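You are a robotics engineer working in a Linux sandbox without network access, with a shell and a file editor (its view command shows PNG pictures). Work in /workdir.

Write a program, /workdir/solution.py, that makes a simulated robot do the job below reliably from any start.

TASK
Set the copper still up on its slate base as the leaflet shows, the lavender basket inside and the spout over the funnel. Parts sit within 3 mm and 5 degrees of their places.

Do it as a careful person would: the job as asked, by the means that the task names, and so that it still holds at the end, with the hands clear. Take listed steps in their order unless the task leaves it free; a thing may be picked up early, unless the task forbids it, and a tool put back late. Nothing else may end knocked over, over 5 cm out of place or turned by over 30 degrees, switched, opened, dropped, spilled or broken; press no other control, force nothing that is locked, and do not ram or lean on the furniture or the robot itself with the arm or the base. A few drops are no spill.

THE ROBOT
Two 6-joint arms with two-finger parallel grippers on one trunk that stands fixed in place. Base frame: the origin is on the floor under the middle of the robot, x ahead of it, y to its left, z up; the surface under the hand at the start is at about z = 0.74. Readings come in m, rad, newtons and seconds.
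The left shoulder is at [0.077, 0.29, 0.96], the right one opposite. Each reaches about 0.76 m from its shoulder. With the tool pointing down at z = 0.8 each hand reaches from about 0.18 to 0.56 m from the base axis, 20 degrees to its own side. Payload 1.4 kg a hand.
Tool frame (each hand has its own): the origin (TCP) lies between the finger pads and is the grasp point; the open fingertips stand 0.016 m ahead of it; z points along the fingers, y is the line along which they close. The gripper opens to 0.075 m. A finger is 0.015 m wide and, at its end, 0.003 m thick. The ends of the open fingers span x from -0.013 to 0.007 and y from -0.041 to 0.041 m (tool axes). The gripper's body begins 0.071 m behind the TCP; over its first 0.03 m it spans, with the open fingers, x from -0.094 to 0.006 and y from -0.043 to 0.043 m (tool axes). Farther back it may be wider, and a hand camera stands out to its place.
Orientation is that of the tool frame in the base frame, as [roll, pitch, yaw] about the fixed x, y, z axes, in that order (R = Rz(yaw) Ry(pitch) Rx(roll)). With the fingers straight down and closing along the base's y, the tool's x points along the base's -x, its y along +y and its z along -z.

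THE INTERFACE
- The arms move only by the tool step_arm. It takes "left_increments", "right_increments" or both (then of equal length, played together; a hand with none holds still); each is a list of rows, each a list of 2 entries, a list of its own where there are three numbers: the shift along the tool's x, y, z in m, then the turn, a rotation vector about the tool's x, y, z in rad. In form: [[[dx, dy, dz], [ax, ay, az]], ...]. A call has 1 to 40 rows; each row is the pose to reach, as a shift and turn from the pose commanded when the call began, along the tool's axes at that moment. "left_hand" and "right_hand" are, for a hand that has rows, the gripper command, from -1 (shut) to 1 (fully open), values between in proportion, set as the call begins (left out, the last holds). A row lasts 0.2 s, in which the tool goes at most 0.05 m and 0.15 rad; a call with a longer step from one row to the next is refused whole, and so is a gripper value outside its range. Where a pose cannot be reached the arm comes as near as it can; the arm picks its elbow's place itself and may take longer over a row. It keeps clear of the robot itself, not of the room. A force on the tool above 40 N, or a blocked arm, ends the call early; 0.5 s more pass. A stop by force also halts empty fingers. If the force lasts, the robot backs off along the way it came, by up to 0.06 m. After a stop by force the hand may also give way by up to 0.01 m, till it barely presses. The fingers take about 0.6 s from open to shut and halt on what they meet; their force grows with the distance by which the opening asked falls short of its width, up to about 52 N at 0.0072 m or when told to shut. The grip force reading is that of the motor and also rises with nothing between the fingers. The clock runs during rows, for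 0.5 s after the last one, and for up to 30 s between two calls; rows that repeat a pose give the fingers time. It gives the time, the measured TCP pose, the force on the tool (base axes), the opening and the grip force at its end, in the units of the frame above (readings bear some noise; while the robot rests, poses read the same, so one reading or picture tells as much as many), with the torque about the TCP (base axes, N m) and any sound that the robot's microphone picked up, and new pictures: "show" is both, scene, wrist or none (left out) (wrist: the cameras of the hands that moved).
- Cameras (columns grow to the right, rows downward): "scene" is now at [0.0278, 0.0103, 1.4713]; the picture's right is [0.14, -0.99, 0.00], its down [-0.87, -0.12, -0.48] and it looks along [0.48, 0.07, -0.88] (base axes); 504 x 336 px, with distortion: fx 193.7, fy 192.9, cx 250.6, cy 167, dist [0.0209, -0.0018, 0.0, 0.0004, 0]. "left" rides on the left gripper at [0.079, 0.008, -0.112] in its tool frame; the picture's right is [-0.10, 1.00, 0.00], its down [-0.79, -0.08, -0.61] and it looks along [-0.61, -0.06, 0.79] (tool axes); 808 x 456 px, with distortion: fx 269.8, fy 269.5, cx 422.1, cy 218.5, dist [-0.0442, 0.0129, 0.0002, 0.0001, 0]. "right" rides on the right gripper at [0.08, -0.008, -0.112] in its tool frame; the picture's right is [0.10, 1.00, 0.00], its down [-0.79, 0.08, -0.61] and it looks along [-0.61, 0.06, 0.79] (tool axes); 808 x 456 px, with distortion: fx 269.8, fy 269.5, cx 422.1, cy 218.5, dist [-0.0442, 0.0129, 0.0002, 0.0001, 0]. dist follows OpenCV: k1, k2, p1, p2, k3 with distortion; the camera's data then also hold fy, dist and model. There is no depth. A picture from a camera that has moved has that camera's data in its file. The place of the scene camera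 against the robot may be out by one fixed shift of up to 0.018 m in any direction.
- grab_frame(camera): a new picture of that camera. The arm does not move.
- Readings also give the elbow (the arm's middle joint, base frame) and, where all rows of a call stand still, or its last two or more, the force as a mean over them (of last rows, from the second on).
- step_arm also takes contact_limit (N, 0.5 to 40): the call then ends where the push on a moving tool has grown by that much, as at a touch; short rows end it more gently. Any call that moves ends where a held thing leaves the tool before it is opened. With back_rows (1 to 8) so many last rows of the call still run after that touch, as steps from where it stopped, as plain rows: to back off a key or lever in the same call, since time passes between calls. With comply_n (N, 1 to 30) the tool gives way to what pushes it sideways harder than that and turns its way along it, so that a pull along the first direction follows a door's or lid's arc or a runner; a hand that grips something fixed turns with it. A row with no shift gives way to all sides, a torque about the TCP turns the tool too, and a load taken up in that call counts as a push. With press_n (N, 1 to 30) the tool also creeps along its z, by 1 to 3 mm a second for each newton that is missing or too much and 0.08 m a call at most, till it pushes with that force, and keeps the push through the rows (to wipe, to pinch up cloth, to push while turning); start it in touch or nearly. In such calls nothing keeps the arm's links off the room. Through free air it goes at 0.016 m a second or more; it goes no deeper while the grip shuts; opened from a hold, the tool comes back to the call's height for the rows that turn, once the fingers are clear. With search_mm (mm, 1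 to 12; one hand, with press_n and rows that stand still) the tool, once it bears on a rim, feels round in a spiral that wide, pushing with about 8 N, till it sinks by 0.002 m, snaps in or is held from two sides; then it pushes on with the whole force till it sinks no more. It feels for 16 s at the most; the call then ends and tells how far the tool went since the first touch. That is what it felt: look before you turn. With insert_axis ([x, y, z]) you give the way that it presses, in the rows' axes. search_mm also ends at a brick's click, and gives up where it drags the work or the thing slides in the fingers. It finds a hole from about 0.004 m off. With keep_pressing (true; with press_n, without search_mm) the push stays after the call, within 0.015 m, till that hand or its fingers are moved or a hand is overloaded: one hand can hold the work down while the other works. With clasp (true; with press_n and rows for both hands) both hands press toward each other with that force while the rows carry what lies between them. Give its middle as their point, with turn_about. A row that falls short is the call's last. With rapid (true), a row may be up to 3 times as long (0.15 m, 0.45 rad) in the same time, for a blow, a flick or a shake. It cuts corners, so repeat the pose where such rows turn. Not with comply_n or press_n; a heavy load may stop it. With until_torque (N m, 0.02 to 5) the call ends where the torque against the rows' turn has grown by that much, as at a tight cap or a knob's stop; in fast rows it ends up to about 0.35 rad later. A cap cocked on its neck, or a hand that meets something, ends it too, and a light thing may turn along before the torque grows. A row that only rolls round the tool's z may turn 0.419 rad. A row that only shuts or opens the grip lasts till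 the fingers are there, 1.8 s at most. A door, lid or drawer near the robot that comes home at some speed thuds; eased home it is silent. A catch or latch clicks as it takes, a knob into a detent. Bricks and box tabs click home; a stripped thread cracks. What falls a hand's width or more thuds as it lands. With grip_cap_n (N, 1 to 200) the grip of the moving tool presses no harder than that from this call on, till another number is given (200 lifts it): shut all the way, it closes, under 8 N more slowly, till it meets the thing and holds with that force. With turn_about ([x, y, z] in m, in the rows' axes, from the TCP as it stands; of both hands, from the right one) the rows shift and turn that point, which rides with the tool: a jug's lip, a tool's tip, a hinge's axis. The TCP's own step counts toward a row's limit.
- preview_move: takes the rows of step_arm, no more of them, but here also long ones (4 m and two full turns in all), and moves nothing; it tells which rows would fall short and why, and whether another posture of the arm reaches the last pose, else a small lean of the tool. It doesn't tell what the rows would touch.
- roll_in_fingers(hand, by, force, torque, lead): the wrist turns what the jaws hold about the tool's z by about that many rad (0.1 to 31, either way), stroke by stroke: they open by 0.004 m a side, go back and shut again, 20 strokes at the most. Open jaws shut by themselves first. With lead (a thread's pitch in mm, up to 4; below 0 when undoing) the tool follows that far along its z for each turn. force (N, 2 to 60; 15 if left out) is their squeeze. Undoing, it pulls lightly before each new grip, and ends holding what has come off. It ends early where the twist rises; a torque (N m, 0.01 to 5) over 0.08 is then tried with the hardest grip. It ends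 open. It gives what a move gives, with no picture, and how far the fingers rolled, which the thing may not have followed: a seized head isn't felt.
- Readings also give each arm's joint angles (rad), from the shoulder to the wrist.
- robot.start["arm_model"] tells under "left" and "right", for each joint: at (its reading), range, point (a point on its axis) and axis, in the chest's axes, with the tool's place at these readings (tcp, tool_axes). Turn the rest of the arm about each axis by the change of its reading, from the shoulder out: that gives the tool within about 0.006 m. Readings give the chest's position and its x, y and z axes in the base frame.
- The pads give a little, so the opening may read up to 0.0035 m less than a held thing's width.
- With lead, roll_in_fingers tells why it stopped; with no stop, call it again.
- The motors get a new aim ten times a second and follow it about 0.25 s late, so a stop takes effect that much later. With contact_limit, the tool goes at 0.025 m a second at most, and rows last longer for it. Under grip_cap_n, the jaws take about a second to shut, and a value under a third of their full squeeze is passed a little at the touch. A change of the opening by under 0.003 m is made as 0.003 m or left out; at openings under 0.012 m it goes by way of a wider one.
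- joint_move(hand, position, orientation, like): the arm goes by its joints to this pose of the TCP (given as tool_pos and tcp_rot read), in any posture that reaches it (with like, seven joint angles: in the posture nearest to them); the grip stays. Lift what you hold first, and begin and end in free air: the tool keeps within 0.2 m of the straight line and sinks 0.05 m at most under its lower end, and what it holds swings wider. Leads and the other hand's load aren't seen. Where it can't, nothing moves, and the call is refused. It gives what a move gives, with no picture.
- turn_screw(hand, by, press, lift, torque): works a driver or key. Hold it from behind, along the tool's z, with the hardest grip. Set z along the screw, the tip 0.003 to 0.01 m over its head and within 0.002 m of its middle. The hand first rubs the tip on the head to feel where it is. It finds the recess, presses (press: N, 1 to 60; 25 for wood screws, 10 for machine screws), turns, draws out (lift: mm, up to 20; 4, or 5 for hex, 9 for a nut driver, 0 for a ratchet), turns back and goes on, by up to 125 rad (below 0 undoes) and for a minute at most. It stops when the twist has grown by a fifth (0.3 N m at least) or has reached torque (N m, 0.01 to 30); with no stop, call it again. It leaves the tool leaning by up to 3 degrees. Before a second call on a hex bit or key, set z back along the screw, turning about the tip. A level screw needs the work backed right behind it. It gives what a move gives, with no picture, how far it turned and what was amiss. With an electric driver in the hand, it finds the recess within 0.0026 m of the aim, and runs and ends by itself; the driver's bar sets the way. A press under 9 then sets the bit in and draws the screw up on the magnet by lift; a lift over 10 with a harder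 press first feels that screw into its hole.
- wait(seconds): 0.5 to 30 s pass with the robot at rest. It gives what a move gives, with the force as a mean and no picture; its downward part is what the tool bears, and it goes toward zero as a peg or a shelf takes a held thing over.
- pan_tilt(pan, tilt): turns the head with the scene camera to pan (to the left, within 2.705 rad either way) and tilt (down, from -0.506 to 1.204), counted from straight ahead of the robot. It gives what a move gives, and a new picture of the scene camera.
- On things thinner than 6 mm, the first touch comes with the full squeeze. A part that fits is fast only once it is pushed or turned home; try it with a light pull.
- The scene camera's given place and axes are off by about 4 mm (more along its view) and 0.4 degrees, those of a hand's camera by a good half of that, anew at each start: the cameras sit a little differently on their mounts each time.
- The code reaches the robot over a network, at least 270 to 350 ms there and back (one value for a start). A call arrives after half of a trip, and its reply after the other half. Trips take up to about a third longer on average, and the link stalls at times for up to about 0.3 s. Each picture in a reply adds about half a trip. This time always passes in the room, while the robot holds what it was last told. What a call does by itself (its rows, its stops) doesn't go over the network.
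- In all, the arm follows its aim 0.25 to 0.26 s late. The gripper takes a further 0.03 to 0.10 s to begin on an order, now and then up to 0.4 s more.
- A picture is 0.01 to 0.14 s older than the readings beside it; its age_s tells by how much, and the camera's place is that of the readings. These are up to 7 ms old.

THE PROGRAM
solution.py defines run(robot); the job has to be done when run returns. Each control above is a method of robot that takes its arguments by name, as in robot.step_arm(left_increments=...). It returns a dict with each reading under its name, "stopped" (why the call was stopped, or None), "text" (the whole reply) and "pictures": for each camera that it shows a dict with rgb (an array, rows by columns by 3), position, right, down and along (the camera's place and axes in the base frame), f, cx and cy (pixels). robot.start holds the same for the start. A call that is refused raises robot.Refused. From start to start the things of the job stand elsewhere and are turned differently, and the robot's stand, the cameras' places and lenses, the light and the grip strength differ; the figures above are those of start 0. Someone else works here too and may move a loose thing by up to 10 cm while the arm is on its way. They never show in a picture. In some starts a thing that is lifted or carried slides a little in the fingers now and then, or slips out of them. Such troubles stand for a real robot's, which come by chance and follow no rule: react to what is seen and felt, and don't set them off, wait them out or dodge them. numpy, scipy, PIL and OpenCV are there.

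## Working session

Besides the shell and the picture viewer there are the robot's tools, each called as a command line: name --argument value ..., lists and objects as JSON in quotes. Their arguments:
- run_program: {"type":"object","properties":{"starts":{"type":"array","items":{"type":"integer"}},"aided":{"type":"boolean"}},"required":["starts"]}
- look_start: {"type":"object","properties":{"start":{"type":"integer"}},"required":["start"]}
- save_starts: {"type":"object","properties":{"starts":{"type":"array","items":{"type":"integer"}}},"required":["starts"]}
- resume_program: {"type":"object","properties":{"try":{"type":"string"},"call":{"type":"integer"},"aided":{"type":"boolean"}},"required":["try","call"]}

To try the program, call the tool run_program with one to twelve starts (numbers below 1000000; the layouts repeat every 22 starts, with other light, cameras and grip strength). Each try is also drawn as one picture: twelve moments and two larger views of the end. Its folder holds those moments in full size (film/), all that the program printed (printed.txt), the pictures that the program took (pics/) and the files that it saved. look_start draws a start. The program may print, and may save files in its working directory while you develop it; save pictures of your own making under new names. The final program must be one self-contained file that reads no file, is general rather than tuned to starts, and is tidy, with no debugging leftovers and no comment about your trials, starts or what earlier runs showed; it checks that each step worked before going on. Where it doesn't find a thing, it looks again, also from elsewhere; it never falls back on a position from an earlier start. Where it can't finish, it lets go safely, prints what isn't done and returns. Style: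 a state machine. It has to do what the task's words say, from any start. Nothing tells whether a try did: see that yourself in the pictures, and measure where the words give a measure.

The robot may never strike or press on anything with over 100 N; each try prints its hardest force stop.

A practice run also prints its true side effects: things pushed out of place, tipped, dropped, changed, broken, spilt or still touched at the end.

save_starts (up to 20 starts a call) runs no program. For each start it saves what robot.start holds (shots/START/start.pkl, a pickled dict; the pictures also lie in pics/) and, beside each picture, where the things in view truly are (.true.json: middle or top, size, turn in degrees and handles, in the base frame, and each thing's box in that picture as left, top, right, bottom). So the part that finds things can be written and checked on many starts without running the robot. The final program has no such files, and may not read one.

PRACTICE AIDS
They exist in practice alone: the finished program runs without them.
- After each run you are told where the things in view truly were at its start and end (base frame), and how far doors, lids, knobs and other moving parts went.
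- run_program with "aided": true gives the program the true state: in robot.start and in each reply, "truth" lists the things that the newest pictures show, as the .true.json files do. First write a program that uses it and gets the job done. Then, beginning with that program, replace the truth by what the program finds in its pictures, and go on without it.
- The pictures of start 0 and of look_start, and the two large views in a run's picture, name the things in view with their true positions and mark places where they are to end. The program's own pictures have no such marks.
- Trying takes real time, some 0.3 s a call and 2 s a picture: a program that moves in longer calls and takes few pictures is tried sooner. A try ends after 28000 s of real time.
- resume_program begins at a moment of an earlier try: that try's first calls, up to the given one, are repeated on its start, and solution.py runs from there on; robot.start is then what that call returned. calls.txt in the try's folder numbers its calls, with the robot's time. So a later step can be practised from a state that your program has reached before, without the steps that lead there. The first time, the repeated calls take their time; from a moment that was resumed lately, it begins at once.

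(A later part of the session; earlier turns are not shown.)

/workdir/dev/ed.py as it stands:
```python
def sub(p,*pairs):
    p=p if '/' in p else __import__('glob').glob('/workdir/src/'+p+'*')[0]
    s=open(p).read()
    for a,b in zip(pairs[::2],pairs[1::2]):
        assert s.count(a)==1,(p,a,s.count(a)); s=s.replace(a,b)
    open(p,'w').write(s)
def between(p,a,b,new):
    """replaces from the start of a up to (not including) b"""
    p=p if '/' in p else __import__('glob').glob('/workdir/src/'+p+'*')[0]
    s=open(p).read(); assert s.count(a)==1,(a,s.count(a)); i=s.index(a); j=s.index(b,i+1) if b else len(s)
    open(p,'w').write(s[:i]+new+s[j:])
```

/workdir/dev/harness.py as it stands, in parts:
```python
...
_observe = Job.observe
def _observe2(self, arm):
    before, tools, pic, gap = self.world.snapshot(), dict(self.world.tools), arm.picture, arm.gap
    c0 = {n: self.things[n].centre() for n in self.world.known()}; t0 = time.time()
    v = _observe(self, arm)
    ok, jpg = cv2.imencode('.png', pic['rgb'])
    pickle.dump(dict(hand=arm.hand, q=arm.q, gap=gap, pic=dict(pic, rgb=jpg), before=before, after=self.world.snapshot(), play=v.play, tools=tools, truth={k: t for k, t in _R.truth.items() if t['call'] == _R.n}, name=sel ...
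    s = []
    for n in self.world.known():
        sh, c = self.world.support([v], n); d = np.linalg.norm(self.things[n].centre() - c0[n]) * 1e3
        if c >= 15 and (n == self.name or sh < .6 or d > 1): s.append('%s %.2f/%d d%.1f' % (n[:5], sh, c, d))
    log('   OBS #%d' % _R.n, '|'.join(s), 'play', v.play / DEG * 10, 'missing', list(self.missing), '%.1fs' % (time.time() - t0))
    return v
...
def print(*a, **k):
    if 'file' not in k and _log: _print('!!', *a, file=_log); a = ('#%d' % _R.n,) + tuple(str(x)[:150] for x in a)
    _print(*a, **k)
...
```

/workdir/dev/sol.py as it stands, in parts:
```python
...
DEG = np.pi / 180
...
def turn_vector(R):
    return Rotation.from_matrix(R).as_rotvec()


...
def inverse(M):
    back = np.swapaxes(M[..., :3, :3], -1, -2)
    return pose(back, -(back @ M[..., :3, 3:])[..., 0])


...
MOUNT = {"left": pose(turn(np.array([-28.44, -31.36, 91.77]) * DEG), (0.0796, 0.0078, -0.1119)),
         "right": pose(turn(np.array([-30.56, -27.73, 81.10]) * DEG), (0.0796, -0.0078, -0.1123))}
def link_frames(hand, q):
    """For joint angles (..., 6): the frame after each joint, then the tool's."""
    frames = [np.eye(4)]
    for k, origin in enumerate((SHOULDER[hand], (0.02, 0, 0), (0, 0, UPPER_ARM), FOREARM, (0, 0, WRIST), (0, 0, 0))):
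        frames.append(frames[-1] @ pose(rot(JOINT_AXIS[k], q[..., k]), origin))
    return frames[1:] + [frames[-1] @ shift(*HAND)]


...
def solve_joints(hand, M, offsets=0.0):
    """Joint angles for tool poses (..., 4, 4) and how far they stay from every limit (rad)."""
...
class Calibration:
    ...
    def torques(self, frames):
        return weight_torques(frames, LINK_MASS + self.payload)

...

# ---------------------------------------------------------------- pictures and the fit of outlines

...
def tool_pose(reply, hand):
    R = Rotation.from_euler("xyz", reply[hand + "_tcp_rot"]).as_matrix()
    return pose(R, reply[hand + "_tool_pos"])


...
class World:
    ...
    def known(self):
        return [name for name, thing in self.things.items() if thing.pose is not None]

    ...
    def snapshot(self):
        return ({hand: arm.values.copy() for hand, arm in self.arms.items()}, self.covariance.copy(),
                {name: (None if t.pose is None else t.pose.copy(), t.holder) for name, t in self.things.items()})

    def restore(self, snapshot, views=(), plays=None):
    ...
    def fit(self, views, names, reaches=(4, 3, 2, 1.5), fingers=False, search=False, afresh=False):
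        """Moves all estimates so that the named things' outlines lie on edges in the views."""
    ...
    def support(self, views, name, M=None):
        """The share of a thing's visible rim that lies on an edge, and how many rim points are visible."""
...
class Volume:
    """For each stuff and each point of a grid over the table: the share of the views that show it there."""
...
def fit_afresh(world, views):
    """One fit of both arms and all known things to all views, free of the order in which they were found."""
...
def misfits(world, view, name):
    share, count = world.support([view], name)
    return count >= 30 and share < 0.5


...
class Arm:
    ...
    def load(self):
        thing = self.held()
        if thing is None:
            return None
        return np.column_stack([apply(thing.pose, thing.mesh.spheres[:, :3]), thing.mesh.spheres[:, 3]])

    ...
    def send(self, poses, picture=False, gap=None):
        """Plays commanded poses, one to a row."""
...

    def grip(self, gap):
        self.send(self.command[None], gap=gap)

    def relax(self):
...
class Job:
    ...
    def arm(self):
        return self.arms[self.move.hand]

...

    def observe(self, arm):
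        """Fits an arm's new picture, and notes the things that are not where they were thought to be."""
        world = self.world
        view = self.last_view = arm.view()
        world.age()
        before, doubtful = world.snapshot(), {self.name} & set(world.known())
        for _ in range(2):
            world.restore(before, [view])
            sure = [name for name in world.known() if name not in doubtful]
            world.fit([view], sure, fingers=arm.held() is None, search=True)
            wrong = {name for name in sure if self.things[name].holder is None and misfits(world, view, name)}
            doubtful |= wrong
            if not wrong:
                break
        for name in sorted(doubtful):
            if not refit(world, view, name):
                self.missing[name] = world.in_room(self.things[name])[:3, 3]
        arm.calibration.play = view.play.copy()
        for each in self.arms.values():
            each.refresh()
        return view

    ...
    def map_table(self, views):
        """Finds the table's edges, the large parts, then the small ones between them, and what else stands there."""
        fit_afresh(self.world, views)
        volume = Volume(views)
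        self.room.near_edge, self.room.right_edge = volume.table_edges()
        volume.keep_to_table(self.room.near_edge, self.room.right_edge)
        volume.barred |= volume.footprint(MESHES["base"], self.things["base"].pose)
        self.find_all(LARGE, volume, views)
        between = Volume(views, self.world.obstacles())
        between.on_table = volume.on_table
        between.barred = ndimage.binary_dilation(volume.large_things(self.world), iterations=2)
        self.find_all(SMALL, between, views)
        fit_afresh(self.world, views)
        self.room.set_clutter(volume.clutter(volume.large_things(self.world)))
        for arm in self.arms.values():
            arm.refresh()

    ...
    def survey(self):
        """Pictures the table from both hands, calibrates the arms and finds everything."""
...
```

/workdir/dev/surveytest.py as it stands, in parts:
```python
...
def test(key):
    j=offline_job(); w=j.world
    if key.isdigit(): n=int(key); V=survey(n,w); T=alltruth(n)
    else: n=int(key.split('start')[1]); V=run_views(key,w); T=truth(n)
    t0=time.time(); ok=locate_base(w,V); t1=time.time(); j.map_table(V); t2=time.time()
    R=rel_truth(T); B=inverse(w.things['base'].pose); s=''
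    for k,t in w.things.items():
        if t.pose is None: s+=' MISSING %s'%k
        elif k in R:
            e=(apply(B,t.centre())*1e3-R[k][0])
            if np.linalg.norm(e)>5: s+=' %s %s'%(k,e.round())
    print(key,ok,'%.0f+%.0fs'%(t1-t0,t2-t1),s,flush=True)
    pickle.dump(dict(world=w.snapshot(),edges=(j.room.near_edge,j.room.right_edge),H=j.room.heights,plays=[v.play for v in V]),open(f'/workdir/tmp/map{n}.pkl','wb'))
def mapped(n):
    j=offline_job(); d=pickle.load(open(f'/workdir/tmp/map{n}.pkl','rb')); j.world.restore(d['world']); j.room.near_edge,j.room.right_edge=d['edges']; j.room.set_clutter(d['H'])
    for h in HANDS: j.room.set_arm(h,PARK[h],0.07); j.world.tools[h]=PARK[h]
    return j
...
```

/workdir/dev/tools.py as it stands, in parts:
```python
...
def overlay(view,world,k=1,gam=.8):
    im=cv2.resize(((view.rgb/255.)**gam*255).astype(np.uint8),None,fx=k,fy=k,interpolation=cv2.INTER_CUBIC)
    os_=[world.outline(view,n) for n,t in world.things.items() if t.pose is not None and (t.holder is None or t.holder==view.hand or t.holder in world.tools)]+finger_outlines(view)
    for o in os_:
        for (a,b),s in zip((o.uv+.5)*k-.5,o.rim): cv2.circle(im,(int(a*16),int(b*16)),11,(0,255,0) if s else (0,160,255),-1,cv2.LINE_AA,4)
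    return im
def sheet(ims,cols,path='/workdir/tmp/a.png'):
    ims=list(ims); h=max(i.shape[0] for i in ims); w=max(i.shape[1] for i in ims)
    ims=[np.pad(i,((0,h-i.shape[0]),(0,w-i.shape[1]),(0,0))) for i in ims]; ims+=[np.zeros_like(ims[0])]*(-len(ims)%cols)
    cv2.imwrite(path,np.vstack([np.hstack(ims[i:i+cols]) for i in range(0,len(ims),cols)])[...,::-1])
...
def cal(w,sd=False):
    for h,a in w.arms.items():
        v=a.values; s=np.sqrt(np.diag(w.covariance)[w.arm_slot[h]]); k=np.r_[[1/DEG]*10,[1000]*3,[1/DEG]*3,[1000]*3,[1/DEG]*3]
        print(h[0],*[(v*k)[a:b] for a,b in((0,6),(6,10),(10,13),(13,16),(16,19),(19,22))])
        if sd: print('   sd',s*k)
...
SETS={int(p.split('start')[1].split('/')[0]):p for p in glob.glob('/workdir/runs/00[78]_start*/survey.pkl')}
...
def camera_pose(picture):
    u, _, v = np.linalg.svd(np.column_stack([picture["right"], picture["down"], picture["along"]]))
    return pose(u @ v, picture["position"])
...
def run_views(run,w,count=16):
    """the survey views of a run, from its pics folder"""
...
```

View /workdir/tmp/a.png

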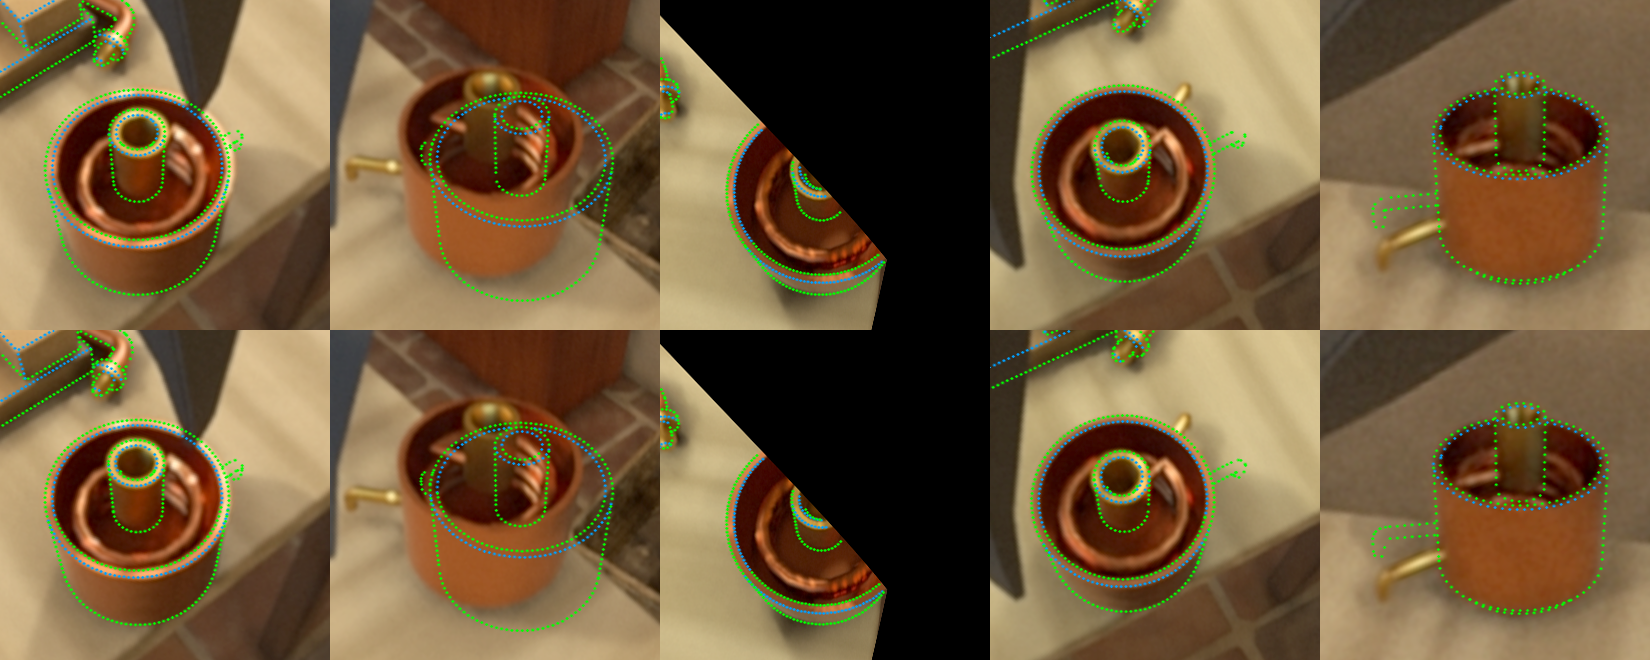

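```bash
cd /workdir; cat > tmp/t.py <<'E'
from surveytest import *
for key in ['012_start1','012_start3','0','2','4','6','8','11','13','15','17','19','21','31']:
    n=int(key.split('start')[-1]); j=mapped(n); w=j.world; V=survey(n,w) if key.isdigit() else run_views(key,w); d=pickle.load(open(f'/workdir/tmp/map{n}.pkl','rb')); w.restore(d['world'],V,d['plays'])
    s=[]
    for v in V:
        a,b=np.transpose([w.support([v],k) for k in w.known()]); s.append('%2.0f'%(100*a@b/max(b.sum(),1)) if b.sum()>30 else ' -')
    print('%10s'%key,*s)
S=pickle.load(open(SETS[11],'rb'))
for s in S[8:]: print(s['h'],s['r']['stopped'],s['r']['pictures'][s['h']]['age_s'],np.round(s['r'][s['h']+'_tool_pos'],3),np.round(s['r'][s['h']+'_force']),s['r']['text'][:80].replace('\n',' '))
E
./py tmp/t.py
```

```text
012_start1 94 94 91 90 93 93 92 94 85 85 87 89 89 87 91 91
012_start3 95 94 94 92 90 93 96 96 92 92 92 93 92 93 86 93
         0 94 94 93 93 94 95 92 97 89 85 89 87 85 91 88 87
         2 96 96 94 95 94 95 93 99 94 95 93 93 95 93 89 96
         4 96 96 94 96 93 97 92 97 94 93 94 94 96 96 91 95
         6 88 90 91 91 90 93 87 96 93 90 90 94 91 89 89 90
         8 94 93 93 92 89 93 91 95 88 87 87 90 89 88 87 82
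        11 93 91 92 92 91 91 92 96 88 86 88 87 20 85 81 30
        13 94 94 93 94 93 95 88 96 82 86 84 86 84 85 81 84
        15 94 94 95 96 91 94 93 96 89 91 92 92 89 91 90 88
        17 95 96 94 96 93 96 92 92 84 87 86 87 88 93 89 89
        19 91 93 90 93 91 93 89 91 90 94 91 93 94 95 92 93
        21 93 91 91 95 90 94 86 96 93 88 93 92 93 91 89 91
        31 93 93 92 94 91 93 91 93 86 87 91 90 90 93 90 92
right None 0.028 [ 0.28 -0.32  1.  ] [-2.  0. -2.] time_s: 39.9 left_tool_pos: [0.2238, 0.4199, 1.0223] left_tcp_rot: [3.14, -0.003
right None 0.041 [ 0.29 -0.24  0.95] [ 1. -0.  1.] time_s: 41.9 left_tool_pos: [0.2237, 0.4199, 1.0223] left_tcp_rot: [3.14, -0.003
right None 0.039 [ 0.33 -0.18  0.93] [-2.  0. -0.] time_s: 44.3 left_tool_pos: [0.2237, 0.4199, 1.0223] left_tcp_rot: [3.14, -0.003
right None 0.02 [ 0.26 -0.08  0.97] [2. 2. 0.] time_s: 46.8 left_tool_pos: [0.2237, 0.4199, 1.0223] left_tcp_rot: [3.14, -0.003
right None 0.045 [ 0.47 -0.06  0.94] [-8. -4. -4.] time_s: 49.4 left_tool_pos: [0.2237, 0.4198, 1.0222] left_tcp_rot: [3.14, -0.003
right None 0.035 [ 0.46 -0.12  0.95] [1. 1. 0.] time_s: 55.4 left_tool_pos: [0.2236, 0.4198, 1.0222] left_tcp_rot: [3.14, -0.003
right None 0.043 [ 0.44 -0.28  0.95] [-3. -0. -0.] time_s: 59.0 left_tool_pos: [0.2235, 0.4198, 1.0222] left_tcp_rot: [3.14, -0.003
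right None 0.026 [ 0.53 -0.31  0.94] [-3.  0. -1.] time_s: 63.2 left_tool_pos: [0.2235, 0.4198, 1.0221] left_tcp_rot: [3.14, -0.003
```

```bash
cd /workdir; cat > tmp/t.py <<'E'
from surveytest import *
n=11; j=mapped(n); w=j.world; V=survey(n,w); d=pickle.load(open(f'/workdir/tmp/map{n}.pkl','rb')); w.restore(d['world'],V,d['plays'])
S=pickle.load(open(SETS[11],'rb'))
for k in (12,15):
    s=S[k]; v=V[k]; pic=s['r']['pictures']['right']
    print(v.q, solve_joints('right',tool_pose(s['r'],'right'))[1], np.round(s['r']['right_joint angles'],2), (camera_pose(pic)-tool_pose(s['r'],'right')@MOUNT['right'])[:3,3]*1e3, s['r']['right_elbow'], link_frames('right',v.q)[2][:3,3])
for k in (11,13,14): print(V[k].q, np.round(S[k]['r']['right_joint angles'],2))
sheet([overlay(V[k],w) for k in (12,15)],2)
E
./py tmp/t.py
```

```text
[0.5  0.88 0.72 1.36 0.04 0.5 ] 0.17229214004636306 [0.5  0.88 0.   0.72 1.36 1.61 0.5 ] [ 0.22 -0.48  0.21] [0.2569, -0.1929, 1.128] [ 0.26 -0.19  1.13]
[ 0.02  0.87  0.73  1.36  0.04 -0.33] 0.1762131989320359 [ 0.02  0.87  0.    0.73  1.36  1.61 -0.33] [ 0.09 -0.75  0.28] [0.2811, -0.2951, 1.1312] [ 0.28 -0.3   1.13]
[ 0.74  0.31  1.52  1.4  -0.    0.66] [0.74 0.31 0.   1.52 1.4  1.57 0.66]
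[ 0.4   0.02  2.37 -0.17 -0.31 -1.89] [ 0.4   0.02  0.    2.37 -0.17  1.26 -1.89]
[ 0.27  0.46  1.44  1.33  0.24 -1.64] [ 0.27  0.46  0.    1.44  1.34  1.81 -1.64]
```

View /workdir/tmp/a.png

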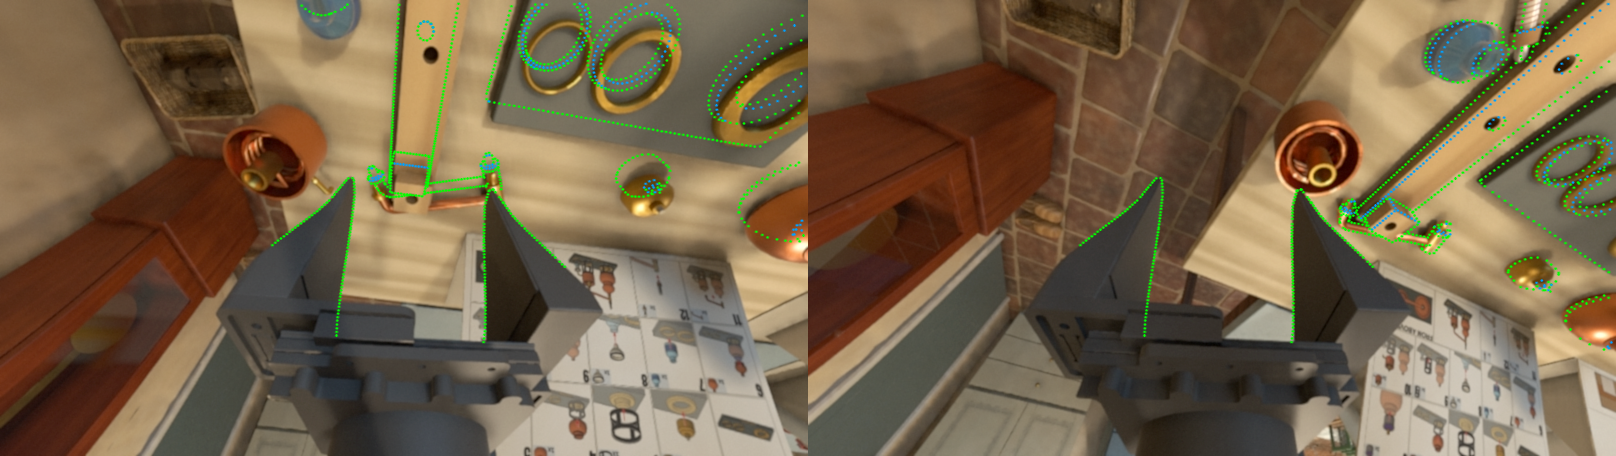

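```bash
cd /workdir; cat > tmp/t.py <<'E'
from surveytest import *
n=11; j=mapped(n); w=j.world; V=survey(n,w); d=pickle.load(open(f'/workdir/tmp/map{n}.pkl','rb')); w.restore(d['world'],V,d['plays'])
cal(w); names=w.known()
def sup(v):
    a,b=np.transpose([w.support([v],k) for k in names]); return round(a@b/max(b.sum(),1),2)
snap=w.snapshot(); sl=w.arm_slot['right']
for k in (12,15):
    w.restore(snap,V,d['plays']); v=V[k]; C=w.covariance; i=np.arange(sl.start,sl.start+6); C[i,i]+=(2*DEG)**2; v0=w.arms['right'].values.copy(); cam=v.camera.copy()
    w.fit([v],names,search=True); D=inverse(cam)@v.camera
    print(k,sup(v),(w.arms['right'].values-v0)[:6]/DEG,'cam',D[:3,3]*1e3,turn_vector(D[:3,:3])/DEG, 'torq',w.arms['right'].torques(v.frames))
for k in range(8,16): print(k,V[k].q,w.arms['right'].torques(V[k].frames),V[k].play/DEG)
E
./py tmp/t.py
```

```text
l [-0.72  0.52 -0.6   4.11  0.9   0.37] [0.05 0.04 0.47 1.34] [ 1.73 -0.01  0.26] [-0.11 -0.13  0.26] [-0.28  0.79 -4.59] [-0.06 -0.95  0.  ]
r [-0.53  0.4  -0.27  5.01  0.69 -2.26] [0.06 0.07 0.55 1.17] [ 0.65  0.7  -2.18] [ 0.35  0.04 -0.14] [ 0.28 -0.79 -5.92] [-0.1  -1.02 -0.  ]
12 0.87 [ 0.12 -0.72  3.78 -0.57 -0.13  0.04] cam [-0.99 -8.25  0.54] [ 2.36 -0.46 -0.62] torq [ 0.11 10.74  4.79  0.03 -0.01  0.  ]
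15 0.83 [ 0.19 -1.19  1.94 -0.87 -0.24  0.22] cam [ 2.82 -0.74 -1.49] [-0.24  0.11  0.13] torq [ 0.02 10.63  4.82  0.1  -0.03  0.  ]
8 [-0.07 -0.02  1.76  1.4   0.   -0.07] [ 0.    4.47  4.66 -0.15 -0.01  0.  ] [-0.05 -0.03 -0.03 -0.05  0.    0.12]
9 [ 0.01 -0.03  2.    1.1  -0.34  0.02] [ 0.01  4.5   4.75 -0.06  0.15 -0.01] [ 0.   -0.    0.03  0.09 -0.1   0.1 ]
10 [ 0.18  0.49  1.55  1.39 -0.33  0.39] [ 0.04  7.81  4.22 -0.55  0.15 -0.01] [-0.17 -0.07 -0.08  0.09  0.03 -0.01]
11 [ 0.74  0.31  1.52  1.4  -0.    0.66] [ 0.1   6.95  4.55 -0.3   0.01  0.  ] [ 0.04  0.02  0.03 -0.03  0.07  0.02]
12 [0.5  0.88 0.72 1.36 0.04 0.5 ] [ 0.11 10.81  4.8   0.09 -0.01  0.  ] [ 0.03  0.02 -0.01 -0.14  0.07 -0.01]
13 [ 0.4   0.02  2.37 -0.17 -0.31 -1.89] [0.05 5.38 5.26 1.1  0.07 0.03] [ 0.09  0.05  0.07  0.04 -0.08 -0.02]
14 [ 0.27  0.46  1.44  1.33  0.24 -1.64] [ 0.05  8.01  4.59 -0.25 -0.15 -0.01] [ 0.12 -0.02 -0.04 -0.09  0.01 -0.  ]
15 [ 0.02  0.87  0.73  1.36  0.04 -0.33] [ 0.02 10.63  4.82  0.1  -0.03  0.  ] [-0.07  0.02  0.04  0.08  0.   -0.21]
```

```bash
cd /workdir; cat > tmp/e.py <<'E'
from ed import *
sub('80','''        fit_afresh(self.world, views)
        volume = Volume(views)
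''','''        fit_afresh(self.world, views)
        views = [view for view in views if not misfits(self.world, view, "base")]
        volume = Volume(views)
''','''    def observe(self, arm):''','''    def observe(self, arm, retake=True):''','''        for name in sorted(doubtful):
''','''        if retake and doubtful - {self.name}:
            world.restore(before)
            arm.stay(picture=True)
            return self.observe(arm, False)
        for name in sorted(doubtful):
''')
sub('70','''    def grip(self, gap):
        self.send(self.command[None], gap=gap)
''','''    def stay(self, **options):
        self.send(self.command[None], **options)

    def grip(self, gap):
        self.stay(gap=gap)
''')
sub('/workdir/dev/harness.py','def _observe2(self, arm):','def _observe2(self, arm, retake=True):','    v = _observe(self, arm)\n','    n0 = _R.n; v = _observe(self, arm, retake)\n    if _R.n != n0: return v\n')
E
./py tmp/e.py && ./mk && ./py dev/surveytest.py 11
```

```text
{}
11 True 6+18s 
```

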